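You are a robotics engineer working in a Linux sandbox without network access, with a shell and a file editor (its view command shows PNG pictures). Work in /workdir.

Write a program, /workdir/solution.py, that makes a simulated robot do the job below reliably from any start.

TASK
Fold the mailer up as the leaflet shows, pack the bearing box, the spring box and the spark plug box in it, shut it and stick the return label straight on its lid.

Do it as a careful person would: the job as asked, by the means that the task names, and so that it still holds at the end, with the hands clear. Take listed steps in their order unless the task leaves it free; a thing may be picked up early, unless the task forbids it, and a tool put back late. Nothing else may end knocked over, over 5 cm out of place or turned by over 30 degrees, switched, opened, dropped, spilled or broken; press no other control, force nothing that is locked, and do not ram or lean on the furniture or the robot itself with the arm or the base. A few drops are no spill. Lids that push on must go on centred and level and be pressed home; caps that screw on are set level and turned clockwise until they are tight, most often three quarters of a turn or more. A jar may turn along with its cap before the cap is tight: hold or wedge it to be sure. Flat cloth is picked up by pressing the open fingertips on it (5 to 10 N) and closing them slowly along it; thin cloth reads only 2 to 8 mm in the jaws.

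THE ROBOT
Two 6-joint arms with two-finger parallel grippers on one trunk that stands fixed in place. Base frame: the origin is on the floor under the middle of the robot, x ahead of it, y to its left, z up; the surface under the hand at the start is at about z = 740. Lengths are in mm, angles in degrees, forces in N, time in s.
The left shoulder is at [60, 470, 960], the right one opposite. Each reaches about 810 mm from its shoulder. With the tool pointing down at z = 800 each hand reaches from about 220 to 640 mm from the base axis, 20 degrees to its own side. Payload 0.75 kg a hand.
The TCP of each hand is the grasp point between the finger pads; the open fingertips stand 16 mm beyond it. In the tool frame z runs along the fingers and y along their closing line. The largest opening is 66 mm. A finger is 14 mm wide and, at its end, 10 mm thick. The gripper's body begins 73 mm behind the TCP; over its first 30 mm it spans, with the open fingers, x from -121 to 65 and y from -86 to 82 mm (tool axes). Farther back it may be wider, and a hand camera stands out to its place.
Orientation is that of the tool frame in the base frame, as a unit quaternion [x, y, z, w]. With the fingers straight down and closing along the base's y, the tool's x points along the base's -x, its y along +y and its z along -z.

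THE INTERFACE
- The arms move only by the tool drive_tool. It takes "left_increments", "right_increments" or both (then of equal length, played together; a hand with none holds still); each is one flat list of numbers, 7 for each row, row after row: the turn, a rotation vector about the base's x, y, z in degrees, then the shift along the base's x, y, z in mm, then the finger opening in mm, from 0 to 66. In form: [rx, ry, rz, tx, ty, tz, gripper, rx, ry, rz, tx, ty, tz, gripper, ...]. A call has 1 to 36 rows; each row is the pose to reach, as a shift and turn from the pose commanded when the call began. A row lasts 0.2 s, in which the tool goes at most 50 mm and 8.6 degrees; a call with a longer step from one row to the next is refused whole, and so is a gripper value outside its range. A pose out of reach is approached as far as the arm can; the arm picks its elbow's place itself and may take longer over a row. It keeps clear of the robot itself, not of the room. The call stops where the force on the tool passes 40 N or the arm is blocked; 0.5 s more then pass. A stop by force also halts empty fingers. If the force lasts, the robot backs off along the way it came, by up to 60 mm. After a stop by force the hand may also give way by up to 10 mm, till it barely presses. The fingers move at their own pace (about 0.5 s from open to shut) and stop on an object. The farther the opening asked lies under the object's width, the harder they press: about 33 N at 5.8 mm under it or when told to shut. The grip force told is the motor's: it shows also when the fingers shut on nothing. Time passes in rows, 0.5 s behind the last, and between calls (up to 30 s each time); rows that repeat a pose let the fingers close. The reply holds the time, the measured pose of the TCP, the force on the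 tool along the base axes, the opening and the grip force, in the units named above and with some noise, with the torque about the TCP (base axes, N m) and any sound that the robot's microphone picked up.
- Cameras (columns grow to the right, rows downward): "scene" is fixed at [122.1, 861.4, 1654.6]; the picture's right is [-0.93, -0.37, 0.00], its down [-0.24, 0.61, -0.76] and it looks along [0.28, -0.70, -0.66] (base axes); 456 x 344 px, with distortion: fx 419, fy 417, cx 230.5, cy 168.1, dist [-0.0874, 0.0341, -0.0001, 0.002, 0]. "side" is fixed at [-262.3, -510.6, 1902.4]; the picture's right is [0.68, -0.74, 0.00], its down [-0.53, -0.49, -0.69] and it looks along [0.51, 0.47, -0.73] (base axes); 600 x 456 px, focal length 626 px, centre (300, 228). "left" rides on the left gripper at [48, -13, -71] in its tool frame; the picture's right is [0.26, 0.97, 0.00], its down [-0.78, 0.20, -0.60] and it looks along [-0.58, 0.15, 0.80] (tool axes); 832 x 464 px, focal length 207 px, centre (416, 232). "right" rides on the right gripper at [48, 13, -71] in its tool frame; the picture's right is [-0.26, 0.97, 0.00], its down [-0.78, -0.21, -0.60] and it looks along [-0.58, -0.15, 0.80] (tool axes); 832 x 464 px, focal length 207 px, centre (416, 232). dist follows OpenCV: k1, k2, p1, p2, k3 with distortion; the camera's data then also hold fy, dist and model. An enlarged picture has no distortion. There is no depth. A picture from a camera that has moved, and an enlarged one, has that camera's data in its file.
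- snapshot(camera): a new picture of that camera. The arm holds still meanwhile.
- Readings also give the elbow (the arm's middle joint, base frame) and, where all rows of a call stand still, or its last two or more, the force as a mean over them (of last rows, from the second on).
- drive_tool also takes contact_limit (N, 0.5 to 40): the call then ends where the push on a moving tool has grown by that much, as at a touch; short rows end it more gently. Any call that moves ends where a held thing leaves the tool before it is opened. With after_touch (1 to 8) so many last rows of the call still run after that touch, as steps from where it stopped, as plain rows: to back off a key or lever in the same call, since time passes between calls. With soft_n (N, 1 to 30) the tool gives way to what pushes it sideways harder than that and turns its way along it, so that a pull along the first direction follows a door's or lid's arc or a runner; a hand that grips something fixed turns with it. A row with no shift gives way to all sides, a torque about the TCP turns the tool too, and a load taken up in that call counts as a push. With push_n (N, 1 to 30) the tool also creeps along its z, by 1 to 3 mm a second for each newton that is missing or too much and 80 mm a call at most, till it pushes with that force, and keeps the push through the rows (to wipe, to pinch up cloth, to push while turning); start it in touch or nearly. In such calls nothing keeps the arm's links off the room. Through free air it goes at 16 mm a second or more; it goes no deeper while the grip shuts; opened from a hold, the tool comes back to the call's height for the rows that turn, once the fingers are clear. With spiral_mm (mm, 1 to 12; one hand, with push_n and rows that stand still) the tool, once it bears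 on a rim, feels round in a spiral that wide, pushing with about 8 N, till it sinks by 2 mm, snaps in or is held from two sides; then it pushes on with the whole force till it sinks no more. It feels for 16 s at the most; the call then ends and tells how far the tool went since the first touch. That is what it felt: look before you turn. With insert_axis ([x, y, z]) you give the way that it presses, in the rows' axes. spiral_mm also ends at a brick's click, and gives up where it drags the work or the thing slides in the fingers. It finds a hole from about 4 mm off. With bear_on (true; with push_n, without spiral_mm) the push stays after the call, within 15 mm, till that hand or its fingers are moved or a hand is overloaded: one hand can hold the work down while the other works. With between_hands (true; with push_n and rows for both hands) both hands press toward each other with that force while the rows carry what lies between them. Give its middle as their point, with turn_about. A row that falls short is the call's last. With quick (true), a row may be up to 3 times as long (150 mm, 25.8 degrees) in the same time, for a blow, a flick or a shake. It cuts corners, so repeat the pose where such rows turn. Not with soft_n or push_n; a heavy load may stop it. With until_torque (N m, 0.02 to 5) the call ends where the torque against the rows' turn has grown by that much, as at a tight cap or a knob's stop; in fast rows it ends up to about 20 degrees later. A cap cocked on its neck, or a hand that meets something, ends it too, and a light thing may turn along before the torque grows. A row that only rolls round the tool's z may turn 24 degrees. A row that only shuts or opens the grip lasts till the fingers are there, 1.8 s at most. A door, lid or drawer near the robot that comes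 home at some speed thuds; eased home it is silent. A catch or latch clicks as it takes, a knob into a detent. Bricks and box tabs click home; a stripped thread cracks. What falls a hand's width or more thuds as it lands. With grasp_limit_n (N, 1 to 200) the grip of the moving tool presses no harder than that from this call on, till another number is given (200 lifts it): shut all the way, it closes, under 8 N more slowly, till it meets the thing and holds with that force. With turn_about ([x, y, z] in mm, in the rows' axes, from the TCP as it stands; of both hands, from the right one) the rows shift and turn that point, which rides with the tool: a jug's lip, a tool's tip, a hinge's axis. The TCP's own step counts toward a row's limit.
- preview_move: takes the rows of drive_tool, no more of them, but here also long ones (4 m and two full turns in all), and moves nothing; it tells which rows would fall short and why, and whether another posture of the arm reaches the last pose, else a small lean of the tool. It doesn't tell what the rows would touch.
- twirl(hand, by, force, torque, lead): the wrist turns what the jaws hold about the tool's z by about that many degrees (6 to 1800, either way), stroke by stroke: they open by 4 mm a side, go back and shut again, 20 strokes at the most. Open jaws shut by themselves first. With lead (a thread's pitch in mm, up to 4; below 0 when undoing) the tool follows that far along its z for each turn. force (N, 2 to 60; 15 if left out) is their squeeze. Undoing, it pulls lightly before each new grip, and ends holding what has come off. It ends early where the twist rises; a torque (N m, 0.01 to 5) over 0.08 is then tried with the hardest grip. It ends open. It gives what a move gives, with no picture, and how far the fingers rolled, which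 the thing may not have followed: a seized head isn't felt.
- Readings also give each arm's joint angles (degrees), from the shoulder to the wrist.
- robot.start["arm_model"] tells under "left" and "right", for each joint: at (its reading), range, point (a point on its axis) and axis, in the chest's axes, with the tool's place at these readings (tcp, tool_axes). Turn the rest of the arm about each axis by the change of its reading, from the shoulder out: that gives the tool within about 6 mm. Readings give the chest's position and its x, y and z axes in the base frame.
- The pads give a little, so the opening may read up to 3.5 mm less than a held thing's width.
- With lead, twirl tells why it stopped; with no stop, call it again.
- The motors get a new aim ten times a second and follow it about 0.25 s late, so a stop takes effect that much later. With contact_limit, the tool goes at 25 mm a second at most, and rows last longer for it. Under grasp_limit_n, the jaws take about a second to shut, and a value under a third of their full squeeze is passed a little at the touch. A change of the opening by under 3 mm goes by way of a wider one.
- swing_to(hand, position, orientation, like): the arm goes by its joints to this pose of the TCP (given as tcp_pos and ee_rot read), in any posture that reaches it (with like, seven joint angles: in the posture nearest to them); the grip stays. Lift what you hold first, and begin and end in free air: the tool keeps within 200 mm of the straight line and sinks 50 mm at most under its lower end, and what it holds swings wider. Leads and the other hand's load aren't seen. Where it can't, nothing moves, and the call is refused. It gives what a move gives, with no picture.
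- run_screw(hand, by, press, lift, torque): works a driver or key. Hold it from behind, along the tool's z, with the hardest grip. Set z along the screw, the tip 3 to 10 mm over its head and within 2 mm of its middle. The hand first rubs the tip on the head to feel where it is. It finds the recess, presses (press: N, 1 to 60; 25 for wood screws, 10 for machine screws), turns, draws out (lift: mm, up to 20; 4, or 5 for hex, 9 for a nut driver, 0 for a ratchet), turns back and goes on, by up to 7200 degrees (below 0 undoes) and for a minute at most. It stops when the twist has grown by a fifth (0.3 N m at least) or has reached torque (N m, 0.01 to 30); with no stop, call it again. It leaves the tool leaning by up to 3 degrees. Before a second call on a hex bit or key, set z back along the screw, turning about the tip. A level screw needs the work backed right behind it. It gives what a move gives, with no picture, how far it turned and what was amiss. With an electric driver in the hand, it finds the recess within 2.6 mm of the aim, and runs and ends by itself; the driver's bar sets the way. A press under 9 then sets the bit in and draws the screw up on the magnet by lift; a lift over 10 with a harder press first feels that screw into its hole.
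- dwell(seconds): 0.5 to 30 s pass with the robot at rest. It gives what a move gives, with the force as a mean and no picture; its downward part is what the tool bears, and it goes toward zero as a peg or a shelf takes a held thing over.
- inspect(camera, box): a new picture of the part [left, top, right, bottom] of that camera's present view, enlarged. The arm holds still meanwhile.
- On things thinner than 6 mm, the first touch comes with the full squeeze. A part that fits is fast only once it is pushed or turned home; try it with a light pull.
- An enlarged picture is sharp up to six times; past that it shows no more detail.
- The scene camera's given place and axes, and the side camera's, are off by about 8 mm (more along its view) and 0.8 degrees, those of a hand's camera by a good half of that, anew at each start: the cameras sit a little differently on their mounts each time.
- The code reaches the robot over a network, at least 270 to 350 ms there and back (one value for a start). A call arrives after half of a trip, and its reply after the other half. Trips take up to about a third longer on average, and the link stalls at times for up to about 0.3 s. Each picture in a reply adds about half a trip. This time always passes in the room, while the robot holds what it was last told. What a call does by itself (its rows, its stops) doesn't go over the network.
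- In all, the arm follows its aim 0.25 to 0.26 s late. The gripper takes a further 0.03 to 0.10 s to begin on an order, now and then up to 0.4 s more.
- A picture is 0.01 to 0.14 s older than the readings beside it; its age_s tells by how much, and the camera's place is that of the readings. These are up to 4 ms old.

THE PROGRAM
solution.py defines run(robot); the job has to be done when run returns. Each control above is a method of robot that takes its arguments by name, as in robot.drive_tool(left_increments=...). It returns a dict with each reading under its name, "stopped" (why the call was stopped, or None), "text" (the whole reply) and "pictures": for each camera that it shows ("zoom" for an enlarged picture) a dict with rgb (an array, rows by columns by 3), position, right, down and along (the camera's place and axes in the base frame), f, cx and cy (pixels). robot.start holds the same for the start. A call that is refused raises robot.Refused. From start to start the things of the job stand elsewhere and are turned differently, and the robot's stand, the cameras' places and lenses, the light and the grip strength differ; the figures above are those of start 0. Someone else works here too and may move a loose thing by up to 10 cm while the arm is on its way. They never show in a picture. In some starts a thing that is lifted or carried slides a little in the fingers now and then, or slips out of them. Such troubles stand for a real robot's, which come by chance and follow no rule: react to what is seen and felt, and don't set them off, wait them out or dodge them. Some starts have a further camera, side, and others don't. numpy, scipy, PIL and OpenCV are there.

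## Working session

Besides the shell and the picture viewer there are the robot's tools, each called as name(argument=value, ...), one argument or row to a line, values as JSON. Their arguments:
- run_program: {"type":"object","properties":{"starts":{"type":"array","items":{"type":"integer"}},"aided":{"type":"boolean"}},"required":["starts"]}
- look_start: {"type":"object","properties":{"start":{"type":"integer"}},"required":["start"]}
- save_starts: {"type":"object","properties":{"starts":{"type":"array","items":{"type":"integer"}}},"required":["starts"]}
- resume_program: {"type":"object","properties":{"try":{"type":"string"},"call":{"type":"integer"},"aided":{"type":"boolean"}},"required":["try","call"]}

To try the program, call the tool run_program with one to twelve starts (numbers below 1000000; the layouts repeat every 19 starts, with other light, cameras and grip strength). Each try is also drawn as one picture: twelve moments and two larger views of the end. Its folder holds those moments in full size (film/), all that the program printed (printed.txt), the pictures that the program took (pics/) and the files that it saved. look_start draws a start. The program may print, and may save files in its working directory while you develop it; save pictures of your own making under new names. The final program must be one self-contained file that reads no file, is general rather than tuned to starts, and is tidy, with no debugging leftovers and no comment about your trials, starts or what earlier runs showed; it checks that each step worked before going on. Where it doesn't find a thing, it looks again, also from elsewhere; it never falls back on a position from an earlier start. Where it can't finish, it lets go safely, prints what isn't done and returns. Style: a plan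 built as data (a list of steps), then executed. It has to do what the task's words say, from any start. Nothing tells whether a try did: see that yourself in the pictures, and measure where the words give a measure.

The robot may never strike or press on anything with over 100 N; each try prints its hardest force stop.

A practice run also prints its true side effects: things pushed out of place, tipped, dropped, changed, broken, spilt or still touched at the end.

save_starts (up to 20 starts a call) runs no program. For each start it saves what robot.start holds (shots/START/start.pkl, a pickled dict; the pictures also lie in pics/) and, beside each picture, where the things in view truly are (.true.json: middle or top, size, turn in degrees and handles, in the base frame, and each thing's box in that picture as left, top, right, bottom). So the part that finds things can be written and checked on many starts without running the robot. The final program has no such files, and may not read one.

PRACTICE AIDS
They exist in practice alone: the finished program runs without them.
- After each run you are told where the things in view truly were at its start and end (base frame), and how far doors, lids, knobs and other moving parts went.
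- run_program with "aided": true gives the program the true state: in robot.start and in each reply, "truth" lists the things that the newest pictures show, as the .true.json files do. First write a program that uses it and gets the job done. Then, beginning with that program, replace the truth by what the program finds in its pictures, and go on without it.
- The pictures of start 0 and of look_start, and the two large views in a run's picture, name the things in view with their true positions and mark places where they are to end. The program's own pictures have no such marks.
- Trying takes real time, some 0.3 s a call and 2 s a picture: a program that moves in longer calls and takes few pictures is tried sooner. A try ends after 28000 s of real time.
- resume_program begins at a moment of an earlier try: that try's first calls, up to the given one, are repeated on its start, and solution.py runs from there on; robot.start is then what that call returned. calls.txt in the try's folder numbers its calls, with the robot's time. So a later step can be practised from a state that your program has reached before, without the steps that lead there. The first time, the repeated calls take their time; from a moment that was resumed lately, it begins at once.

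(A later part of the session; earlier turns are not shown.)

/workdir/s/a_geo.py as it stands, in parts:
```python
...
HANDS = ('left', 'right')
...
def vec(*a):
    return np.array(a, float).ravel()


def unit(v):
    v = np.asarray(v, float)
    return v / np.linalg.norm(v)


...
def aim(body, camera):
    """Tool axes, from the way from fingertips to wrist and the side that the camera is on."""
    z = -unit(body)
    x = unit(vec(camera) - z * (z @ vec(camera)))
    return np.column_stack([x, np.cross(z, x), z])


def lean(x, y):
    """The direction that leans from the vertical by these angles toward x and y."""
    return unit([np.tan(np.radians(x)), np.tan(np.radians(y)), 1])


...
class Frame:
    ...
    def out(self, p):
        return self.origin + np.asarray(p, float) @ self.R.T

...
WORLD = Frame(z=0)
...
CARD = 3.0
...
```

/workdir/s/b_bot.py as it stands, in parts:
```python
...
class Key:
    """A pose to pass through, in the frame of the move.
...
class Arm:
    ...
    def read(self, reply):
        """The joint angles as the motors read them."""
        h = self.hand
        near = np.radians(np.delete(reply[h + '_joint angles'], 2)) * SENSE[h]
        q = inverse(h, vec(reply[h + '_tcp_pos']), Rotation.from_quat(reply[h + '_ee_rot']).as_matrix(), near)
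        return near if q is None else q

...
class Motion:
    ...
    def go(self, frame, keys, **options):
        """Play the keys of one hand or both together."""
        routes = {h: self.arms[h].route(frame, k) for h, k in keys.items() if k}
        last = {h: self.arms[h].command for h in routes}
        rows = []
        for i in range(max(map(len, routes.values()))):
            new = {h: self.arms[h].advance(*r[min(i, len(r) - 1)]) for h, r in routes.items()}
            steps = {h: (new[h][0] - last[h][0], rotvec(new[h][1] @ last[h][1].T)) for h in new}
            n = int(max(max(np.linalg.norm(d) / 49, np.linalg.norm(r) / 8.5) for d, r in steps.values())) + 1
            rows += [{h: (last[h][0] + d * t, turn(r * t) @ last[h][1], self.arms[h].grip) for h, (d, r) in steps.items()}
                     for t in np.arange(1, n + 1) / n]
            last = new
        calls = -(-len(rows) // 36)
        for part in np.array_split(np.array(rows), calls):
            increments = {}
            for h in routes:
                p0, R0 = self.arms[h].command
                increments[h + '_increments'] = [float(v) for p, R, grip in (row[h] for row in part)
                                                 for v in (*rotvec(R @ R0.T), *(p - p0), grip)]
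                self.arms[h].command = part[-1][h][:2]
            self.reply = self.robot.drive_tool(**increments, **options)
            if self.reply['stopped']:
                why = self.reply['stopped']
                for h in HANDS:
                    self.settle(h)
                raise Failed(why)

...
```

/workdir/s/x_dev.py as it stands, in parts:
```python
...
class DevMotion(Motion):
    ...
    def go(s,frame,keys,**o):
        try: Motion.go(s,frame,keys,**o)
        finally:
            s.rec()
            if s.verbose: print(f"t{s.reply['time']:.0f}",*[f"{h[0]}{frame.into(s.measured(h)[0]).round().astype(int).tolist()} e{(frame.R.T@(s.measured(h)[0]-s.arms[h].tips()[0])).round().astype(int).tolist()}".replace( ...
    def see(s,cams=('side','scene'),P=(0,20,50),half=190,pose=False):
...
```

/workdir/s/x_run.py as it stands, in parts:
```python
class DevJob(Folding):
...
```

```bash
cd /workdir; cat s/d_fold.py s/x_dev.py s/x_steps.py s/x_run.py w/mk.py
```

```text
# ---------------------------------------------------------------- folding

HOME = (345, 50, -90)
PRESS = 26.0


def along(a, points):
    """Linear interpolation in a table of {angle: value}."""
    return vec([np.interp(a, list(points), column) for column in np.array([vec(v) for v in points.values()]).T])


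class Flap:
    """A flap on a level hinge, as the flank of the shut fingers lifts it by its edge.

    hinge: a point on the hinge; way: where the flap points when flat; reach: from there to the edge;
    stiff: the force that bends it; tilt: {angle: the hand's lean}; camera: the side that the camera is on.
    """

    def __init__(self, hinge, way, reach, stiff, tilt, camera):
        self.hinge, self.way, self.reach = vec(*hinge, CARD / 2), way, reach
        self.stiff, self.tilt, self.camera = stiff, tilt, camera

    def key(self, a, depth=0, gap=0, rise=0, squeeze=0, bend=0, down=0, rows=2, swing=False):
        """The edge lies `depth` up the flank; once the flap leans over, the fingertip bears on its face."""
        out, round_ = self.way * cosd(a) + Z * sind(a), Z * cosd(a) - self.way * sind(a)
        R = aim(lean(*along(a, self.tilt)), self.camera)
        flank = -np.sign(R[:, 1] @ self.way)
        over = (R[:, 1] * flank * FLANK - R[:, 2]) @ round_ < 0
        r, depth = (self.reach - depth, 0) if over else (self.reach, depth)
        return Key(self.hinge + out * r - round_ * CARD / 2 + self.way * gap + Z * rise, R, 0,
                   (round_ * bend - out * squeeze) * self.stiff - Z * down, rows,
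                   (0, flank * (FINGER + FLANK * depth), -depth), swing)


class Folding:
    """The moves on the mailer. Poses are in its frame: x to its right, y toward the lid, z up from the table."""

    def go(self, **keys):
        self.m.go(self.mailer, keys)

    def where(self, hand):
        p, R = self.m.arms[hand].tips()
        return self.mailer.into(p), self.mailer.R.T @ R

    def parked(self, hand, grip=0):
        s = SIDE[hand]
        return Key((s * 250, -40, 170), aim(lean(s * 10, -5), X * s + Y * 0.3), grip, swing=True)

    def hold(self, hand, spot, tilt, camera):
        """Press the blank to the table at this spot."""
        body, p = lean(*tilt), vec(*spot, CARD + 1.5)
        R = aim(body, camera)
        self.holding = p
        return [Key((SIDE[hand] * 190, -25, 110), R, 0, swing=True), Key(p + body * 80 + Z * 8), Key(p + Z * 8),
                Key(p, rows=2), Key(p, push=-Z * PRESS, rows=3)]

    def hold_tray(self, hand):
        return self.hold(hand, (SIDE[hand] * 48, -4), (SIDE[hand] * 12, -11), Y)

    def release(self, hand):
        p, R = self.where(hand)
        return [Key(rows=2), Key(p + Z * 12, rows=2), Key(p + Z * 12 - R[:, 2] * 80), Key((SIDE[hand] * 190, -25, 110))]

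    def both(self, hand, keys):
        """Play these keys while the holding hand takes up their sideways push."""
        self.go(**{hand: keys, OTHER[hand]: [Key(self.holding, push=-Z * PRESS - k.push * (0.8, 0.8, 0), rows=k.rows) for k in keys]})

    def drag(self, goal, spots):
        """Slide the blank to this place under two fingertips, each on the one of these spots farthest to its side."""
        start = self.mailer
        spin, shift = wrap(goal.yaw - start.yaw), goal.origin - start.origin
        n = int(max(np.linalg.norm(shift) / 10, abs(spin) / 2.5)) + 3
        frames = [Frame(*(start.origin + shift * t)[:2], start.yaw + spin * t) for t in np.linspace(0, 1, n)]
        paths = [np.array([f.out((*spot, CARD + 1)) for f in frames]) for spot in spots]
        keys = {}
        for hand, s in SIDE.items():
            path = max(paths, key=lambda p: -s * p[:, 1].mean() - 5 * max(0, 245 - p[:, 0].min(), p[:, 0].max() - 520))
            R = aim(lean(-5, -s * 5), Y * s)
            keys[hand] = ([Key(path[0] + Z * 10, R, 0), Key(path[0], rows=2), Key(path[0], push=-Z * 8, rows=2)]
                          + [Key(b, push=unit(b - a + 1e-6) * 4.5 - Z * 8, rows=1) for a, b in zip(path, path[1:])])
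            keys[hand] += [Key(path[-1], push=keys[hand][-1].push, rows=2), Key(path[-1], rows=2), Key(path[-1] + Z * 80)]
        self.m.go(WORLD, {h: [Key(k[0].p + Z * 80, k[0].R, 0, swing=True)] for h, k in keys.items()})
        self.m.go(WORLD, keys)
        self.mailer = goal

    def nick(self, hand, flap, squeeze, angle=34):
        """Slide the fingertip along the table up to the edge and lift it by friction, so that it stays a little up."""
        self.go(**{hand: [flap.key(0, gap=8, rise=60, rows=None, swing=True), flap.key(0, gap=8, rise=8, rows=None),
                          flap.key(0, gap=6, rise=2), flap.key(0, gap=5, down=3)]})
        self.both(hand, [flap.key(0, squeeze=squeeze / 2, down=3, rows=3), flap.key(0, squeeze=squeeze, down=2, rows=2),
                         flap.key(0, squeeze=squeeze)]
                  + [flap.key(a, squeeze=squeeze, bend=min(a / 14, 1)) for a in angle * vec(0.08, 0.18, 0.32, 0.5, 0.75, 1)]
                  + [flap.key(angle * 0.7, squeeze=squeeze * 0.7, bend=0.6), flap.key(angle * 0.45, squeeze=0.5),
                     flap.key(angle * 0.45, gap=12)])

    def carry(self, hand, flap, start, end, depth, squeeze=2.5):
        """Reach down behind the raised edge and bend the flap on to this angle."""
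        self.go(**{hand: [flap.key(start, depth, gap=12, rows=None)]})
        self.both(hand, [flap.key(start, depth, squeeze=squeeze / 2, rows=3)]
                  + [flap.key(a, depth, squeeze=squeeze * np.interp(a, (35, 75), (1, 0)), bend=min((a - start) / 25, 1))
                     for a in np.linspace(start, end, int((end - start) / 11) + 2)[1:]])

    def ease(self, hand, flap, start, end, depth):
        """Let the flap come back to rest against the finger, and leave it."""
        self.both(hand, [flap.key(a, depth, rows=1) for a in np.linspace(start, end, int((start - end) / 9) + 2)[1:]]
                  + [flap.key(end, depth, gap=12), flap.key(end, depth, gap=15, rise=depth + 25)])

    def front_wall(self):
        self.go(left=self.hold('left', (20, 26), (-15, 13), X), right=[self.parked('right')])
        flap = Flap((88, -56.5), -Y, 63, 4.5, {0: (0, 10), 34: (3, 8), 60: (9, 5), 100: (18, -5), 143: (18, -12)}, X)
        self.nick('right', flap, 2.7)
        self.check()
        self.carry('right', flap, 11, 143, 9)
        self.check()
        self.m.wait(15)
        self.ease('right', flap, 143, 75, 9)
        self.check()

    def back_wall(self):
        self.go(left=self.release('left') + [self.parked('left')], right=[self.parked('right')])
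        self.go(right=self.hold('right', (0, -1), (11, -9), Y))
        flap = Flap((-113, 56.5), Y, 158, 1.8, {0: (-4, -8), 25: (-13, 0), 50: (-20, 12), 80: (-25, 10), 150: (-25, -5)}, -X + Y * 0.3)
        self.nick('left', flap, 3.8, 40)
        self.check()
        self.carry('left', flap, 5.5, 84, 12, 2.2)
        self.check()
        self.ease('left', flap, 84, 30, 12)
        self.check()
        self.go(right=self.release('right')[:3] + self.hold('right', (208, 0), (11, 0), -X))
        self.carry('left', flap, 30, 147, 16, 0.6)
        self.check()
        self.m.wait(15)
        self.ease('left', flap, 147, 74, 16)
        self.check()

    def swing_keys(self, hand, flap, standing, height, reach, poses):
        """key(angle): the shut fingertip pushes a flap round its upright hinge. poses: {angle: (azimuth, elevation, roll)}"""
        s, (_, at, way, outline) = SIDE[hand], PANELS[flap]
        face = pave(outline, 2) - Z * CARD / 2

        def key(a, gap=0, rows=2, r=reach, swing=False):
            azimuth, elevation, roll = along(a, poses)
            R = aim(polar(azimuth, elevation) * (s, 1, 1), -Z) @ turn(Z * roll * s)
            Rf, tf = fold_up({**standing, flap: a})[flap]
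            p = Rf @ (at + way * r + Y * height) + tf
            off, self.touched = stand_off(p, R, face @ Rf.T + tf, -Rf[:, 2])
            return Key(p - Rf[:, 2] * (off + gap), R, 0, Rf[:, 2] * (0 if gap else 2), rows, swing=swing)
        return key

    def fold_ear(self, hand, wall, angle=155):
        s, w = SIDE[hand], 1 if wall == 'back' else -1
        poses = {'front': {0: (-1, 47, 50), 80: (-12, 48, 3), 155: (0, 43, 21)},
                 'back': {0: (0, 42, -60), 80: (-20, 42, 6), 155: (-21, 37, -3)}}[wall]
        key = self.swing_keys(hand, f'{hand} {wall} ear', self.angles, w * 74, 38 - w * 4, poses)
        start = key(0, 10)
        self.go(**{hand: [Key(start.p + (s * 50, 0, 60), start.R, 0, swing=True), Key(start.p + (s * 20, 0, 10)), start]
                   + [key(a) for a in np.linspace(0, angle, 12)]})
        self.check()
        self.m.wait(15)
        end = key(80, 12)
        self.go(**{hand: [key(a, 2, 1) for a in np.linspace(angle, 85, 8)] + [end, Key(end.p + (s * 60, 0, 30))]})
        self.check()

# ---- dev harness
import pickle, sys
np.set_printoptions(precision=1, suppress=True, linewidth=200)
CAL={0:[[.8,.44,-.56,-.96,2.9,-.3],[.12,.2,-.14,-.06,.78,-1.0]],13:[[.63,-.13,-.01,-1.37,.07,1.2],[1.22,.15,.03,-2.66,-2.07,2.3]]}
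def logs(d):
    out=[]
    with open(d+'/log.pkl','rb') as f:
        while True:
            try: out.append(pickle.load(f))
            except EOFError: return out
TN={'front wall':'front','back wall':'back','lid':'lid','tuck flap':'tuck'}
for _h in HANDS: TN.update({f'{_h} {a}':f'{_h} {b}' for a,b in (('outer wall','outer'),('wall top','top'),('inner wall','inner'),('front ear','front ear'),('back ear','back ear'),('lid wing','wing'))})
def true_angles(T): return {TN[t['name'][7:]]:t['now'] for t in T if 'now' in t and t['name'][7:] in TN}
def short(A): return ' '.join(f"{''.join(w[0] for w in n.split()) if ' ' in n else n}={a:.0f}" for n,a in A.items() if abs(a)>=1.5)
class DevMotion(Motion):
    verbose=True; expect=None
    def start(s,k):
        s.c0=pickle.load(open(f'/workdir/shots/{k}/start.pkl','rb'))['pictures']; s.angles={}
        if s.reply['time']>0:
            d='/workdir/runs/'+RESUME[0]; t=float([l.split()[1] for l in open(d+'/calls.txt') if l.split()[0]==str(RESUME[1])][0])
            l=min([l for l in logs(d) if 'state' in l],key=lambda l:abs(l['r']['time']-t)); assert abs(l['r']['time']-t)<3
            for h in HANDS: s.arms[h].__dict__.update(l['state'][h])
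            s.M=Frame(*l['M']); s.angles=l['angles']
        else:
            for h,o in zip(HANDS,CAL[k]): s.arms[h].offset=np.radians(o); s.settle(h)
    def rec(s,**k):
        with open('log.pkl','ab') as f: pickle.dump(dict(state={h:dict(a.__dict__) for h,a in s.arms.items()},M=(*s.M.origin[:2],s.M.yaw),angles=s.angles,r={k:v for k,v in s.reply.items() if k not in('pictures','arm_model')},**k),f)
    def go(s,frame,keys,**o):
        try: Motion.go(s,frame,keys,**o)
        finally:
            s.rec()
            if s.verbose: print(f"t{s.reply['time']:.0f}",*[f"{h[0]}{frame.into(s.measured(h)[0]).round().astype(int).tolist()} e{(frame.R.T@(s.measured(h)[0]-s.arms[h].tips()[0])).round().astype(int).tolist()}".replace(', ',',')+(f" g{s.opening(h):.0f}" if s.opening(h)>1 else '') for h in keys if keys[h]],*[l for l in s.reply['text'].split('\n') if not l.startswith(('left_','right_','chest','time','stops so')) ])
    def see(s,cams=('side','scene'),P=(0,20,50),half=190,pose=False):
        T={}
        for cam in cams:
            if cam in HANDS: r=s.robot.snapshot(camera=cam)
            else:
                c=s.c0[cam]; Q=s.M.out(P)-c['position']; z=Q@c['along']; u,v=c['cx']+c['f']*(Q@c['right'])/z,c['cy']+c['f']*(Q@c['down'])/z; d=half*c['f']/z; H,W=c['rgb'].shape[:2]; dx=d*W/H
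                r=s.robot.inspect(camera=cam,box=[int(round(x)) for x in (max(0,u-dx),max(0,v-d),min(W,u+dx),min(H,v+d))])
            s.reply={**s.reply,**r}; T.update({t['name']:t for t in r['truth']}); s.rec(pic=r['pictures'],cam=cam)
        A=true_angles(T.values()); s.angles={**s.angles,**A}; m=T.get('mailer')
        if pose and m:
            src,dst=[(0,0)],[m['centre'][:2]]; pl=fold_up(s.angles)
            for t in T.values():
                n=TN.get(t['name'][7:])
                if n and n.split()[-1] in('outer','inner','top','front','back','lid') :
                    R,tt=pl[n]; o=PANELS[n][3]; c=(o.min(0)+o.max(0))/2
                    if n.endswith('inner'): c[0]=np.sign(c[0])*204.3
                    src.append((R@c+tt)[:2]); dst.append(t['centre'][:2])
            a,b=np.array(src)@[1,1j],np.array(dst)@[1,1j]; z=((b-b.mean())*np.conj(a-a.mean())).sum(); z/=abs(z); o=b.mean()-z*a.mean()
            s.M=Frame(o.real-s.bias[0],o.imag-s.bias[1],np.degrees(np.angle(z))); s.rec()
        print('   ',short(A),'|',(m['centre'],m['yaw'],m['tilt']) if m else '',np.r_[s.M.origin[:2],s.M.yaw] if pose else '')
        return T
    bias=(3.8,-.7)
START = 0
STEPS = [('stage', 'spring box', 400, 440), ('stage', 'spark plug box', 500, 470), ('move', 350, 55, -65), ('park', 'left', 'right'), ('locate',),
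         ('front_wall',), ('back_wall',), ('leave', 'right'), ('park', 'left', 'right'), ('locate',),
]


class DevJob(Folding):
    def __init__(s, robot, k):
        s.m = DevMotion(robot); s.m.M = Frame(*{0: (370.2, -21.1, -84), 13: (330.6, 15.8, -88.24)}[k]); s.m.start(k)
    mailer = property(lambda s: s.m.M, lambda s, v: setattr(s.m, 'M', v))
    angles = property(lambda s: s.m.angles)
    def check(s, cams=('side', 'scene'), **k): s.m.see(cams, **k)
    def locate(s): s.m.see(('side', 'scene'), pose=True)
    def move(s, *a): s.drag(Frame(*a), [(203, 0), (-203, 0)])
    def park(s, *hands): s.go(**{h: [s.parked(h)] for h in hands})
    def take(s, h): s.go(**{h: s.hold_tray(h), OTHER[h]: [s.parked(OTHER[h])]})
    def leave(s, h): s.go(**{h: s.release(h)})
    def stage(s, name, x, y):
        T = s.m.see(('side', 'scene'), half=330); t = T[name]; c = vec(*t['centre'][:2], 746) - (3.8, -.7, 0)
        R = min((aim(Z, polar(t['yaw'] + k)) for k in (0, 180)), key=lambda R: abs(inverse('left', c + Z * TIP, R)[5]))
        d = vec(x, y, 746)
        s.m.go(WORLD, dict(left=[Key(c + Z * 90, R, 66, swing=True), Key(c), Key(c, grip=0, rows=4), Key(c, rows=2), Key(c + Z * 70), Key(d + Z * 70), Key(d), Key(d, grip=66, rows=3), Key(d + Z * 90)]))
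def run(robot):
    j = DevJob(robot, START)
    for i, (name, *args) in list(enumerate(STEPS))[FROM:TO]:
        print('==', i, name, *args); j.m.rec(step=i)
        try: getattr(j, name)(*args)
        except Failed as e: print('FAILED', e); j.check(('side', 'scene')); return
    j.m.rec(step=i + 1)
import sys,pickle,glob,os
# usage: mk.py FROM TO [run]
fr,to=int(sys.argv[1]),int(sys.argv[2]); head=f'FROM,TO={fr},{to}\n'
if len(sys.argv)>3:
    d=glob.glob('/workdir/runs/'+sys.argv[3]+'*')[0]; L=[]
    with open(d+'/log.pkl','rb') as f:
        while True:
            try: L.append(pickle.load(f))
            except EOFError: break
    t=[l['r']['time'] for l in L if l.get('step')==fr][0]
    c=min([(abs(float(l.split()[1])-t),int(l.split()[0])) for l in open(d+'/calls.txt') if l[0].isdigit()])[1]
    head+=f'RESUME=({os.path.basename(d)!r},{c})\n'; print('resume',os.path.basename(d),c)
parts=[p for p in sorted(glob.glob('/workdir/s/[a-w]_*.py'))]+['/workdir/s/x_dev.py','/workdir/s/x_steps.py','/workdir/s/x_run.py']
open('/workdir/solution.py','w').write(head+''.join(open(p).read() for p in parts))
```

```bash
cd /workdir; cat s/x_dry.py w/dry.py w/t.py w/cal.py w/mont.py w/last.sh; ls runs; cat runs/030*/printed.txt; cat runs/029*/printed.txt
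```

```text
# offline checker: import after exec of parts
import pickle
np.set_printoptions(precision=1, suppress=True, linewidth=200)
def _samples(poly):
    P=[a+(b-a)*t for a,b in zip(poly,np.roll(poly,-1,0)) for t in np.linspace(0,1,int(np.linalg.norm(b-a)/4)+1,endpoint=False)]
    lo,hi=poly.min(0),poly.max(0)
    P+=[(x,y,1.5) for x in np.arange(lo[0],hi[0],7) for y in np.arange(lo[1],hi[1],7) if cv2.pointPolygonTest(poly[:,:2].astype(np.float32),(float(x),float(y)),False)>0]
    return np.array(P)
SAMP={n:_samples(p[3]) for n,p in PANELS.items()}
_G={}
PN=['fing','fing','rail','cube','d405','wrist']
def gmodel(g):
    g=round(g/2)*2
    if g not in _G:
        out=[]
        for V in gripper_parts(g):
            H=ConvexHull(V); E={tuple(sorted((s[i],s[i-1]))) for s in H.simplices for i in range(3)}
            P=np.array([V[a]+(V[b]-V[a])*t for a,b in E for t in np.linspace(0,1,int(np.linalg.norm(V[a]-V[b])/12)+2)])
            out.append((np.unique(H.equations.round(5),axis=0),P,V))
        _G[g]=out
    return _G[g]
def clear(state,M,angles,skip=()):
    "state: {hand:(q,grip)} -> {(hand,part,thing):distance}"
    out={}; placed=fold_up(angles); W={}
    cards={n:M.out(SAMP[n]@R.T+t) for n,(R,t) in placed.items()}
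    for h,(q,g) in state.items():
        p,R,pts,_=chain(h,q); p=p+R[:,2]*TIP; W[h]=(p,R,gmodel(g),pts); out[h,'joint','limit']=leeway(q)
    for h,(p,R,G,pts) in W.items():
        loc={n:(P-p)@R for n,P in cards.items()}
        for (E,P,V),pn in zip(G,PN):
            def put(k,d): out[h,pn,k]=min(d,out.get((h,pn,k),1e9))
            for n,L in loc.items():
                if pn=='fing' and cards[n][:,2].max()<TABLE+4: continue
                put(n,(L@E[:,:3].T+E[:,3]).max(1).min()-1.5)
            Q=p+P@R.T
            if pn!='fing': put('table',Q[:,2].min()-TABLE)
            put('platform',np.maximum(Q[:,0]-178,Q[:,2]-836).min()); put('leaflet',(635+.25*(Q[:,2]-TABLE)-Q[:,0]).min())
            if h=='left' and 'right' in W:
                p2,R2,G2,pts2=W['right']; L=(Q-p2)@R2
                for (E2,P2,V2),pn2 in zip(G2,PN):
                    put('R'+pn2,max((L@E2[:,:3].T+E2[:,3]).max(1).min(),-99)); put('R'+pn2,((p2+P2@R2.T-p)@R@E[:,:3].T+E[:,3]).max(1).min())
        F=pts[2]+(pts[3]-pts[2])*np.linspace(0,1,8)[:,None]
        out[h,'arm','platform']=np.maximum(F[:,0]-178,F[:,2]-836).min()-42
    return out
def picture(state,M,angles,s=.75):
    views=[(X,-Y,Z),(X,-Z,-Y),(Y,-Z,X)]; ims=[]
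    for k,(a,b,d) in enumerate(views):
        im=np.full((int((480 if k==0 else 330)*s),int(620*s),3),255,np.uint8); o=np.array([310,300 if k<2 else 300])*s
        items=[(p[3]@R.T+t,(90,150,200)) for (n,p),(R,t) in zip(PANELS.items(),fold_up(angles).values())]
        items.append((M.into(block((100,178),(-300,400),(773,836))),(200,200,200)))
        for h,(q,g) in state.items():
            p,R=forward(h,q); p=p+R[:,2]*TIP
            items+=[(M.into(p+V@R.T),(90,200,90) if h=='left' else (220,140,110)) for V in gripper_parts(g)]
        for P,c in sorted(items,key=lambda i:(i[0]@d).mean()):
            uv=(np.c_[P@a,P@b]*s+o).astype(np.int32)
            if c!=(90,150,200): uv=cv2.convexHull(uv)
            ov=im.copy(); cv2.fillPoly(ov,[uv],c); im=cv2.addWeighted(ov,.55,im,.45,0); cv2.polylines(im,[uv],True,(0,0,0),1)
        ims.append(im)
    return np.vstack(ims)
class DryMotion(Motion):
    def __init__(s):
        s.arms={h:Arm(h) for h in HANDS}; s.time=0; s.worst={}; s.shots=[]; s.angles={}; s.M=None; s.expect=None; s.n=0; s.limit=12
        for h,a in s.arms.items():
            a.q=inverse(h,vec(330,-SIDE[h]*300,960),aim(Z,-X)); a.push=np.zeros(3); a.grip=0
    def go(s,frame,keys,**o):
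        routes={h:s.arms[h].route(frame,k) for h,k in keys.items() if k}; n=max(map(len,routes.values())); worst={}; s.n+=1
        for i in range(n):
            for h,r in routes.items(): a=s.arms[h]; a.q,a.push,a.grip=r[min(i,len(r)-1)]
            if s.expect: s.angles.update(s.expect(s))
            st={h:(a.q,a.grip) for h,a in s.arms.items()}
            if s.limit>-50:
                for k,d in clear(st,s.M,s.angles).items():
                    if d<worst.get(k,(s.limit,))[0]: worst[k]=(d,i)
        s.time+=n*.2+.9; s.shots.append((st,s.M,dict(s.angles)))
        if s.limit>-50: print(f"#{len(s.shots)-1} n{n}",' '.join(f"{k[0][0]}.{k[1]}/{k[2].replace('right ','r').replace('left ','l')}={d:.0f}@{i}" for k,(d,i) in sorted(worst.items(),key=lambda x:x[1][0])[:7]))
    def measured(s,h): return s.arms[h].tips()
    def wait(s,t): s.time+=t
    def draw(s,idx,f='/workdir/w/a.png'): cv2.imwrite(f,np.hstack([picture(*s.shots[i]) for i in idx]))
import sys
for f in ('a_geo','b_bot','d_fold','x_dry'): exec(open(f'/workdir/s/{f}.py').read())
class Job(Folding):
    def __init__(s): s.m=DryMotion(); s.mailer=s.m.M=Frame(*HOME)
    def check(s,*a,**k): pass
j=Job(); m=j.m
def ang(h,H,u,n,off=0,lo=0,hi=180):
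    def f(m):
        p=j.where(h)[0]-vec(H); a=np.degrees(np.arctan2(p[2],p@u-9))%360
        return {n:np.clip(a,lo,hi)} if a<200 and np.linalg.norm(p[[0,1,2]]*(abs(u)+Z))<off else {}
    return f
def qof(h,p,R,at=(0,0,0)):
    M=j.mailer; R=M.R@R; return inverse(h,M.out(p)-R@vec(at)-R[:,2]*TIP,R)
def search(f,x0,sd,n=400,seed=0):
    "maximise f (returns dict of clearances) by a soft minimum"
    r=np.random.default_rng(seed)
    def val(x):
        d=f(x)
        return -1e3 if d is None else -4*np.log(np.exp(-np.clip(list(d.values()),-40,60)/4).sum())
    x=vec(x0); v=val(x); s=1.
    for i in range(n):
        y=x+r.normal(size=len(x))*sd*s*(r.random(len(x))<.6); w=val(y)
        if w>v: x,v=y,w
        s=max(.12,1-i/n)
    d=f(x); print(x.round(0),round(v,1),[(k,round(c)) for k,c in sorted(d.items(),key=lambda i:i[1])[:6]] if d else None); return x
exec(open('/workdir/w/dry.py').read())
j.angles=m.angles
# the angle follows the keys
_k=Flap.key; cur={}
def key(s,a,*x,**k):
    r=_k(s,a,*x,**k); r.a=a; return r
Flap.key=key
_r=Arm.route
def route(s,frame,keys):
    out=[]; q0,p0,g0=s.q,s.push,s.grip
    for k in keys:
        rows=_r(s,frame,[k]); s.q,s.push,s.grip=rows[-1]; out+=rows
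        if hasattr(k,'a'): cur.setdefault('rows',{})[len(out)-1]=k.a
    s.q,s.push,s.grip=q0,p0,g0
    return out
Arm.route=route
_go=DryMotion.go
def go(s,frame,keys,**o):
    cur['rows']={}; cur['i']=0
    def ex(m):
        i=cur['i']; cur['i']+=1; R=cur['rows']
        return cur['f'](np.interp(i,list(R),list(R.values()))) if R and cur.get('f') and i>=min(R) else {}
    s.expect=ex; _go(s,frame,keys,**o)
DryMotion.go=go
if __name__=='__main__':
    j.mailer=m.M=Frame(350,55,-65)
    cur['f']=lambda a:{'front':a}
    j.front_wall(); m.angles['front']=83
    cur['f']=lambda a:{'back':a-min(a*.25,7),'lid':min(a*.4,12)}
    j.back_wall()
import sys,pickle,numpy as np,cv2
exec(open('/workdir/w/lib0.py').read()); exec(open('/workdir/w/kin.py').read())
from scipy.optimize import least_squares
from scipy.ndimage import map_coordinates
def logs(d):
    out=[]
    with open(d+'/log.pkl','rb') as f:
        while True:
            try: out.append(pickle.load(f))
            except EOFError: return out
HALF=[(0,-109),(5,-110.3),(9,-114),(10.5,-119.5),(100,-119.5),(100,-117.5),(127,-115),(151.5,-101.5),(151.5,-63),(148.5,-60),(148.4,-57.5),(166,-57.5),(166,-53.5),(233,-50.5),(233,-40),(236,-38),(236,-20),(233,-18),(233,18),(236,20),(236,38),(233,40),(233,50.5),(166,53.5),(166,57.5),(148.4,57.5),(148.5,60),(151.5,63),(151.5,101.5),(127,115),(100,117.5),(100,119.5),(100,122.5),(110,127),(122,136),(135,152),(145,168),(145,203),(92,222),(92,229.5),(87,229.5),(87,265),(84,275),(77,282.5),(66.5,285.5),(0,285.5)]
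def outline(H=HALF):
    H=np.array(H,float); return np.vstack([H,(H[::-1]*[-1,1])[1:-1]])
def samples(poly,step=5,z=3):
    P=[];T=[]
    for a,b in zip(poly,np.roll(poly,-1,0)):
        L=np.linalg.norm(b-a)
        if L<8: continue
        n=int(L/step)
        for t in (np.arange(n)+.5)/n: P.append([*(a+(b-a)*t),z]); T.append([*((b-a)/L),0])
    return np.array(P),np.array(T)
def camRT(c): return np.column_stack([c['right'],c['down'],c['along']]),np.array(c['position'],float)
def withpose(c,R,t): return dict(c,position=t,right=R[:,0],down=R[:,1],along=R[:,2])
def finger_mask(c,p,R,g,grow=9):
    m=np.zeros(c['rgb'].shape[:2],np.uint8)
    for s in (1,-1):
        V=np.array([(x*w,s*(g/2+y),16-d) for d,w,ys in ((0,5,(0,1)),(58,29,(5,26)),(70,29,(6,26))) for x in (1,-1) for y in ys])
        uv=project(c,p+V@R.T); cv2.fillConvexPoly(m,cv2.convexHull(np.clip(uv,-3000,3000).astype(np.int32)),1)
    return cv2.dilate(m,np.ones((2*grow+1,)*2,np.uint8))
def cardness(rgb):
    f=rgb.astype(np.float32); return f[...,0]-f[...,2]*.8
def fit_cam(c,P,T,mask=None,ranges=(30,20,12,8,5,3,3,2)):
    img=cardness(c['rgb']); R0,t0=camRT(c); x=np.zeros(6); H,W=img.shape
    cam=lambda x: withpose(c,Rot.from_rotvec(x[:3]/57.3).as_matrix()@R0,t0+x[3:])
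    for r in ranges:
        im=cv2.GaussianBlur(img,(0,0),max(.6,r/10)); cc=cam(x)
        uv=project(cc,P); t=project(cc,P+T*.5)-uv; n=np.stack([t[:,1],-t[:,0]],1); n/=np.linalg.norm(n,axis=1)[:,None]
        n*=np.sign(((project(cc,P+np.cross(T,[0,0,1])*.5)-uv)*n).sum(1))[:,None]
        ok=((P-cc['position'])@cc['along']>20)&(uv[:,0]>3)&(uv[:,0]<W-4)&(uv[:,1]>3)&(uv[:,1]<H-4)
        s=np.arange(-r-1,r+1.01,.5); S=uv[:,None]+n[:,None]*s[None,:,None]
        v=map_coordinates(im,[S[...,1]-.5,S[...,0]-.5],order=1,mode='nearest'); g=v[:,:-2]-v[:,2:]
        if mask is not None: g[map_coordinates(mask,[S[...,1],S[...,0]],order=0,mode='nearest')[:,1:-1]>0]=0
        k=np.clip((g*np.exp(-.5*(s[1:-1]/r)**2)).argmax(1),1,g.shape[1]-2); i=np.arange(len(k))
        a,b,d=g[i,k-1],g[i,k],g[i,k+1]; off=s[1:-1][k]+.5*np.clip(.5*(a-d)/(a-2*b+d-1e-6),-1,1)
        ok&=b>.35*np.percentile(b[ok],85); q=uv+n*off[:,None]
        res=lambda x: np.r_[((project(cam(x),P[ok])-q[ok])*n[ok]).sum(1),x[:3]/6*r/5,x[3:]/15*r/5]
        o=least_squares(res,x,loss='cauchy',f_scale=max(.3,r/5)); x=o.x
    e=o.fun[:-6]
    return cam(x),x,np.median(abs(e)),(abs(e)<.7).sum(),(P[ok],q[ok],n[ok],e)
def draw(c,poly,z=3):
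    im=c['rgb'][:,:,::-1].copy(); ok=(poly-c['position'])@c['along']>10
    uv=project(c,poly)
    for i in range(len(uv)):
        if ok[i] and ok[i-1]: cv2.line(im,tuple((uv[i]*16-8).astype(int)),tuple((uv[i-1]*16-8).astype(int)),(0,255,0),1,cv2.LINE_AA,4)
    return im
def gtorque(h,q):
    p,R,pts,ax=chain(h,q); e,w=pts[2],pts[3]; s=pts[0]
    ms=[(0.79,s+(e-s)*.85,1),(0.32,e+(w-e)*.35,2),(0.41,e+(w-e)*.85,3),(0.115,w+R[:,2]*47,4),(0.65,w+R[:,2]*95-R[:,0]*12,5)]
    t=np.zeros(6)
    for m,c,j in ms:
        for k in range(j+1): t[k]+=ax[k]@np.cross((c-pts[k])/1000,[0,0,-9.81*m])
    return t
import sys, cv2, numpy as np
def mont(files, out, cols=3, scale=1.0, labels=None):
    ims=[cv2.imread(f) if isinstance(f,str) else f for f in files]
    if scale!=1: ims=[cv2.resize(i,None,fx=scale,fy=scale,interpolation=cv2.INTER_AREA if scale<1 else cv2.INTER_CUBIC) for i in ims]
    h=max(i.shape[0] for i in ims); w=max(i.shape[1] for i in ims)
    rows=(len(ims)+cols-1)//cols
    M=np.zeros((rows*h,cols*w,3),np.uint8)
    for k,i in enumerate(ims):
        r,c=divmod(k,cols); M[r*h:r*h+i.shape[0],c*w:c*w+i.shape[1]]=i
        l=labels[k] if labels else (files[k].split('/')[-1] if isinstance(files[k],str) else str(k))
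        cv2.putText(M,l,(c*w+3,r*h+14),0,0.45,(0,255,255),1)
    cv2.imwrite(out,M)
if __name__=='__main__':
    mont(sys.argv[4:],sys.argv[1],int(sys.argv[2]),float(sys.argv[3]))
#!/bin/bash
# usage: last.sh cols scale pattern
cd /workdir; D=$(ls -d runs/* | tail -1); python3 w/mont.py w/a.png ${1:-4} ${2:-1} $(ls $D/pics/*.png | grep -v 000_ | grep -E "${3:-.}")
002_start0
003_start0
004_start0
005_start0
006_start0
006_start13
007_start13
008_start0
009_start0
010_start0
011_start0
012_start0
013_start0
014_start0
015_start0
016_start0
017_start0
018_start0
019_start0
020_start0
021_start0
022_start0
023_start0
024_start0
025_start0
026_start0
027_start0
028_start0
029_start0
030_start0
== 2 move 350 55 -65
t42 l[350,183,834] e[1,2,0] r[391,-223,833] e[-1,0,-1] left joints allow a turn about the tool's z of: [310.0, -40.0] right joints allow a turn about the tool's z of: [50.0, -300.0]
t47 l[271,236,743] e[7,-3,-81] r[436,-134,743] e[1,-5,-81] left hand out of reach, approached as far as the arm can: row 17 (row 17: the arm would meet the robot's body; short by 11.0 mm and 0.0 degrees) left joints allow a turn about the tool's z of: [0.0, -30.0] right joints allow a turn about the tool's z of: [40.0, -300.0]
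time: 46.8
left_tcp_pos: [271.9, 229.2, 761.2]
left_ee_rot: [-0.69, 0.719, -0.081, 0.002]
left_force: [4.7, -1.9, 2.0]
left_wrist_torque: [0.17, 0.17, 0.04]
left_opening: 0.0
left_finger_force: 25.9
left_joint angles: [49.1, 18.5, 0.0, 134.4, -2.1, 17.7, 138.6]
left_elbow: [157.6, 354.5, 1225.5]
left hand out of reach, approached as far as the arm can: row 17 (row 17: the arm would meet the robot's body; short by 11.0 mm and 0.0 degrees)
right_tcp_pos: [437.5, -134.2, 759.9]
right_ee_rot: [0.711, 0.7, 0.066, 0.002]
right_force: [-6.9, -11.5, 8.6]
right_wrist_torque: [-0.06, -0.08, 0.0]
right_opening: 0.1
right_finger_force: 25.5
right_joint angles: [41.6, 41.7, 0.0, 86.8, 0.2, 44.0, 132.4]
right_elbow: [241.8, -308.8, 1143.5]
left joints allow a turn about the tool's z of: [0.0, -30.0]
right joints allow a turn about the tool's z of: [40.0, -300.0]
chest position: [-0.4, 0.1, 959.9]
chest axes: [[1.0, 0.0, 0.0002], [0.0, 1.0, 0.0001], [-0.0002, -0.0001, 1.0]]
{'stopped': None, 'time': 46.8, 'left_tcp_pos': [271.9, 229.2, 761.2], 'left_ee_rot': [-0.69, 0.719, -0.081, 0.002], 'left_force': [4.7, -1.9, 2.0], 'left_wrist_torque': [0.17, 0.17, 0.04], 'left_opening': 0.0, 'left_finger_force': 25.9, 'left_joint angles': [49.1, 18.5, 0.0, 134.4, -2.1, 17.7, 138.6], 'left_elbow': [157.6, 354.5, 1225.5], 'left hand out of reach, approached as far as the arm can': "row 17 (row 17: the arm would meet the robot's body; short by 11.0 mm and 0.0 degrees)", 'right_tcp_pos': [437.5, -134.2, 759.9], 'right_ee_rot': [0.711, 0.7, 0.066, 0.002], 'right_force': [-6.9, -11.5, 8.6], 'right_wrist_torque': [-0.06, -0.08, 0.0], 'right_opening': 0.1, 'right_finger_force': 25.5, 'right_joint angles': [41.6, 41.7, 0.0, 86.8, 0.2, 44.0, 132.4], 'right_elbow': [241.8, -308.8, 1143.5], "left joints allow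 a turn about the tool's z of": [0.0, -30.0], "right joints allow a turn about the tool's z of": [40.0, -300.0], 'chest position': [-0.4, 0.1, 959.9], 'chest axes': [[1.0, 0.0, 0.0002], [0.0, 1.0, 0.0001], [-0.0002, -0.0001, 1.0]]}
== 0 stage spring box 400 440
     | ([374.0, -22.0, 741.0], -84.0, 0) 
t17 l[401,441,835] e[1,1,-1] g66
== 1 stage spark plug box 500 470
     | ([374.0, -22.0, 741.0], -84.0, 0) 
t34 l[501,471,836] e[1,1,0] g66
== 2 move 350 55 -65
t43 l[350,182,834] e[1,2,0] r[391,-222,834] e[-1,1,0]
t48 l[271,235,743] e[7,-4,-81] r[436,-134,743] e[0,-5,-81]
== 3 park left right
t50 l[-197,5,3] e[53,45,-167] r[205,-2,3] e[-45,38,-167]
== 4 locate
     | ([368.0, 40.0, 742.0], -71.0, 0) [364.1  40.6 -70.5]
== 5 front_wall
t55 l[-193,-19,5] e[0,0,0] r[199,-5,3] e[0,0,0] stops so far: 1, the hardest at 43 N
FAILED stopped in row 8 (left hand): the force on the tool passed its limit at 43 N (the readings are from after the stop); the commanded pose is now the measured one
     | ([365.0, 27.0, 742.0], -73.0, 0) 
```

View /workdir/start0/pics/000_side.png

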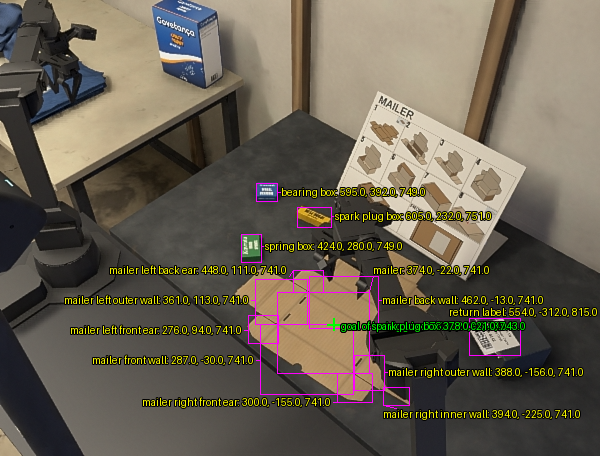

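View /workdir/start0/pics/000_scene.png

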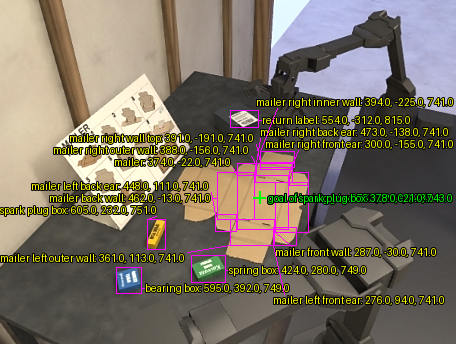

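```bash
cd /workdir; python3 - <<'E'
import re
p='s/b_bot.py'; t=open(p).read()
t=t.replace("""            if self.reply['stopped']:
                why = self.reply['stopped']
                for h in HANDS:""","""            why = self.reply['stopped'] or next((line for line in self.reply['text'].splitlines() if 'out of reach' in line), None)
            if why:
                for h in HANDS:""")
open(p,'w').write(t)
p='s/x_dev.py'; t=open(p).read()
t=t.replace("if not l.startswith(('left_','right_','chest','time','stops so'))","if not l.startswith(('left_','right_','chest','time','stops so')) and 'joints allow' not in l")
open(p,'w').write(t)
p='s/d_fold.py'; t=open(p).read()
t=t.replace("R = aim(lean(-5, -s * 5), Y * s)","R = aim(lean(0, -s * 5), -X)")
open(p,'w').write(t)
E
python3 w/mk.py 2 10 029
```

```text
resume 029_start0 10
```

resume_program(
  try="029_start0",
  call=10,
  aided=true,
)

```text
start 0: the program ran to its end; ended at 200 s after 47 calls; force stops 0; side effects: return box left front ear is still touched; picture: runs/031_start0/film.png
truly, at the start (base frame, mm): mailer middle [374.0, -22.0, 741.0], turned -84.0 degrees; bearing box middle [595.0, 392.0, 749.0], turned -48.0 degrees; mailer inside top [378.0, -21.0, 743.0], turned -84.0 degrees; spring box middle [424.0, 280.0, 749.0], turned 48.0 degrees; spark plug box middle [605.0, 232.0, 751.0], turned 101.0 degrees; return label middle [554.0, -312.0, 815.0], turned -120.0 degrees; mailer front wall middle [287.0, -30.0, 741.0], turned to 0.0 degrees (shut 90.0, open 0.0); mailer right outer wall middle [388.0, -156.0, 741.0], turned to -0.0 degrees (shut 90.0, open 0.0); mailer right front ear middle [300.0, -155.0, 741.0], turned to -0.0 degrees (shut 90.0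, open 0.0); mailer right wall top middle [391.0, -191.0, 741.0], turned to 0.0 degrees (shut 90.0, open 0.0); mailer back wall middle [462.0, -13.0, 741.0], turned to -0.0 degrees (shut 90.0, open 0.0); mailer right back ear middle [473.0, -138.0, 741.0], turned to 0.0 degrees (shut 90.0, open 0.0); mailer right inner wall middle [394.0, -225.0, 741.0], turned to 0.0 degrees (shut 90.0, open 0.0); mailer left front ear middle [276.0, 94.0, 741.0], turned to -0.0 degrees (shut 90.0, open 0.0); mailer left outer wall middle [361.0, 113.0, 741.0], turned to -0.0 degrees (shut 90.0, open 0.0); mailer left back ear middle [448.0, 111.0, 741.0], turned to 0.0 degrees (shut 90.0, open 0.0)
truly, at the end (base frame, mm): mailer middle [318.0, 10.0, 741.0], turned -53.0 degrees; bearing box middle [595.0, 392.0, 749.0], turned -48.0 degrees; mailer inside top [321.0, 13.0, 743.0], turned -53.0 degrees; spring box middle [408.0, 439.0, 749.0], turned 47.0 degrees; spark plug box middle [505.0, 467.0, 751.0], turned 101.0 degrees; return label middle [554.0, -312.0, 815.0], turned -120.0 degrees; mailer left lid wing middle [340.0, 171.0, 844.0], turned to 1.4 degrees (shut 90.0, open 0.0); mailer right front ear middle [343.0, -127.0, 771.0], turned to -5.2 degrees (shut 90.0, open 0.0); mailer right inner wall middle [440.0, -153.0, 742.0], turned to 0.3 degrees (shut 90.0, open 0.0); mailer left back ear middle [301.0, 154.0, 767.0], turned to 0.1 degrees (shut 90.0, open 0.0); mailer right wall top middle [419.0, -126.0, 742.0], turned to -0.3 degrees (shut 90.0, open 0.0); mailer left inner wall middle [195.0, 174.0, 742.0], turned to -0.1 degrees (shut 90.0, open 0.0); mailer right outer wall middle [398.0, -98.0, 742.0], turned to 0.0 degrees (shut 90.0, open 0.0); mailer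 left wall top middle [216.0, 146.0, 742.0], turned to -0.1 degrees (shut 90.0, open 0.0); mailer right lid wing middle [479.0, -13.0, 844.0], turned to 0.0 degrees (shut 90.0, open 0.0); mailer left outer wall middle [237.0, 118.0, 742.0], turned to 0.1 degrees (shut 90.0, open 0.0)
truly, parts that move: mailer front wall turns from 90 (shut) to 0 (open) degrees: 0 at the start, 0 to 142.6 on the way, 84.6 at the end; mailer right outer wall turns from 90 (shut) to 0 (open) degrees: -0 at the start, -0.3 to 0.5 on the way, 0 at the end; mailer right front ear turns from 90 (shut) to 0 (open) degrees: -0 at the start, -17.2 to 0.1 on the way, -5.2 at the end; mailer right wall top turns from 90 (shut) to 0 (open) degrees: 0 at the start, -0.4 to 0 on the way, -0.3 at the end; mailer back wall turns from 90 (shut) to 0 (open) degrees: -0 at the start, -0 to 75.3 on the way, 28.4 at the end; mailer right back ear turns from 90 (shut) to 0 (open) degrees: 0 at the start, -1.4 to 0.2 on the way, -0.8 at the end; mailer right inner wall turns from 90 (shut) to 0 (open) degrees: 0 at the start, 0 to 0.4 on the way, 0.3 at the end; mailer left front ear turns from 90 (shut) to 0 (open) degrees: -0 at the start, -5.3 to -0 on the way, -5.2 at the end
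== 2 move 350 55 -65
t38 l[350,180,834] e[1,-1,0] r[392,-221,834] e[0,2,0]
t44 l[265,239,824] e[1,0,0] r[438,-130,824] e[2,-1,0]
== 3 park left right
t50 l[-250,-40,169] e[0,0,-1] r[249,-40,170] e[-1,0,0]
== 4 locate
     | ([370.0, 38.0, 742.0], -72.0, 0) [366.2  38.4 -72.3]
== 5 front_wall
t62 l[21,26,4] e[1,0,-1] r[251,-39,171] e[1,1,1]
t66 r[88,-134,1] e[0,-1,-1]
t72 r[85,-137,19] e[-3,2,1] l[21,26,4] e[1,0,0]
    front=9 | ([369.0, 38.0, 741.0], -72.0, 0) 
t74 r[86,-143,6] e[-1,1,1]
t81 r[87,-22,36] e[-1,1,3] l[20,26,4] e[0,0,0]
    rfe=-13 front=141 | ([370.0, 38.0, 741.0], -72.0, 0) 
t101 r[86,-100,87] e[-1,1,0] l[20,27,4] e[0,1,-1]
    rfe=-5 front=85 lfe=-5 | ([371.0, 38.0, 741.0], -71.0, 0) 
== 6 back_wall
t114 l[-250,-40,170] e[0,0,0] r[252,-41,170] e[2,-1,0]
t121 r[-1,-2,4] e[-1,-1,-1]
t127 l[-111,229,0] e[-1,1,-1]
t133 l[-111,228,49] e[-1,0,-1] r[0,-1,4] e[0,0,-1]
    front=85 back=5 rfe=-5 lfe=-5 | ([370.0, 36.0, 741.0], -71.0, 0) 
t135 l[-108,239,5] e[0,0,0]
t140 l[-103,85,150] e[2,1,2] r[0,-2,3] e[0,-1,-1]
    lw=3 front=85 back=75 lid=10 rfe=-5 | ([370.0, 36.0, 741.0], -70.0, 0) 
t144 l[-107,221,106] e[0,0,1] r[0,-1,3] e[0,0,-1]
    front=85 back=33 rfe=-5 lfe=-5 | ([370.0, 36.0, 741.0], -70.0, 0) 
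t159 r[208,1,3] e[0,1,-2]
t161 l[-106,218,64] e[-1,0,0]
t167 l[-109,-52,84] e[1,1,2] r[210,0,3] e[2,0,-2]
    lw=8 rfe=-5 lfe=-5 | ([322.0, 11.0, 742.0], -56.0, 0) 
t187 l[-104,127,180] e[-1,1,1] r[210,0,3] e[2,0,-2]
    tuck=-19 rfe=-5 lid=6 front=85 | ([321.0, 11.0, 742.0], -55.0, 0) 
== 7 leave right
t191 r[190,-24,111] e[0,1,1]
== 8 park left right
t199 l[-250,-39,169] e[0,1,-1] r[250,-42,170] e[0,-2,0]
== 9 locate
    rfe=-5 | ([318.0, 10.0, 741.0], -53.0, 0) [313.8  10.8 -53.2]
```

```bash
cd /workdir; cat >> s/x_run.py <<'E'
def _slide(s, hand, spot, d, N, step=10, tilt=(0, 0), grip=0, ff=.55):
    a = s.mailer.out((*spot, CARD + 1)); d = vec(*d, 0); R = aim(lean(*tilt), -X); n = int(np.linalg.norm(d) / step)
    f = unit(d) * N * ff - Z * N
    s.m.go(WORLD, {hand: [Key(a + Z * 60, R, grip, swing=True), Key(a + Z * 10), Key(a, rows=2), Key(a, push=-Z * N, rows=2), Key(a, push=f, rows=1), Key(a + d, push=f, rows=n), Key(a + d, push=f, rows=2)]})
    print(s.m.reply[hand + '_force'])
    s.m.verbose = False; s.m.go(WORLD, {hand: [Key(a + d, rows=2), Key(a + d + Z * 100)]}); s.m.verbose = True
    s.m.see(('side', 'scene'), pose=True); print('   moved', (s.mailer.out((*spot, CARD + 1)) - a)[:2], 'of', d[:2])
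DevJob.slide = _slide
E
cp s/x_steps.py w/steps_walls.py
cat > s/x_steps.py <<'E'
START = 0
STEPS = [('stage', 'spring box', 400, 440), ('stage', 'spark plug box', 500, 470), ('locate',),
 ('slide','left',(0,20),(0,60),3), ('slide','left',(0,20),(0,-60),8), ('slide','left',(0,20),(0,60),16), ('slide','left',(0,20),(0,-60),8,30),
 ('slide','left',(0,20),(0,60),8,10,(0,25)), ('slide','left',(0,20),(0,-60),8,10,(0,25)), ('slide','left',(0,20),(0,60),8,10,(0,0),30),('slide','left',(0,20),(-50,0),8,4),
]
E
python3 w/mk.py 2 11 029
```

```text
resume 029_start0 10
```

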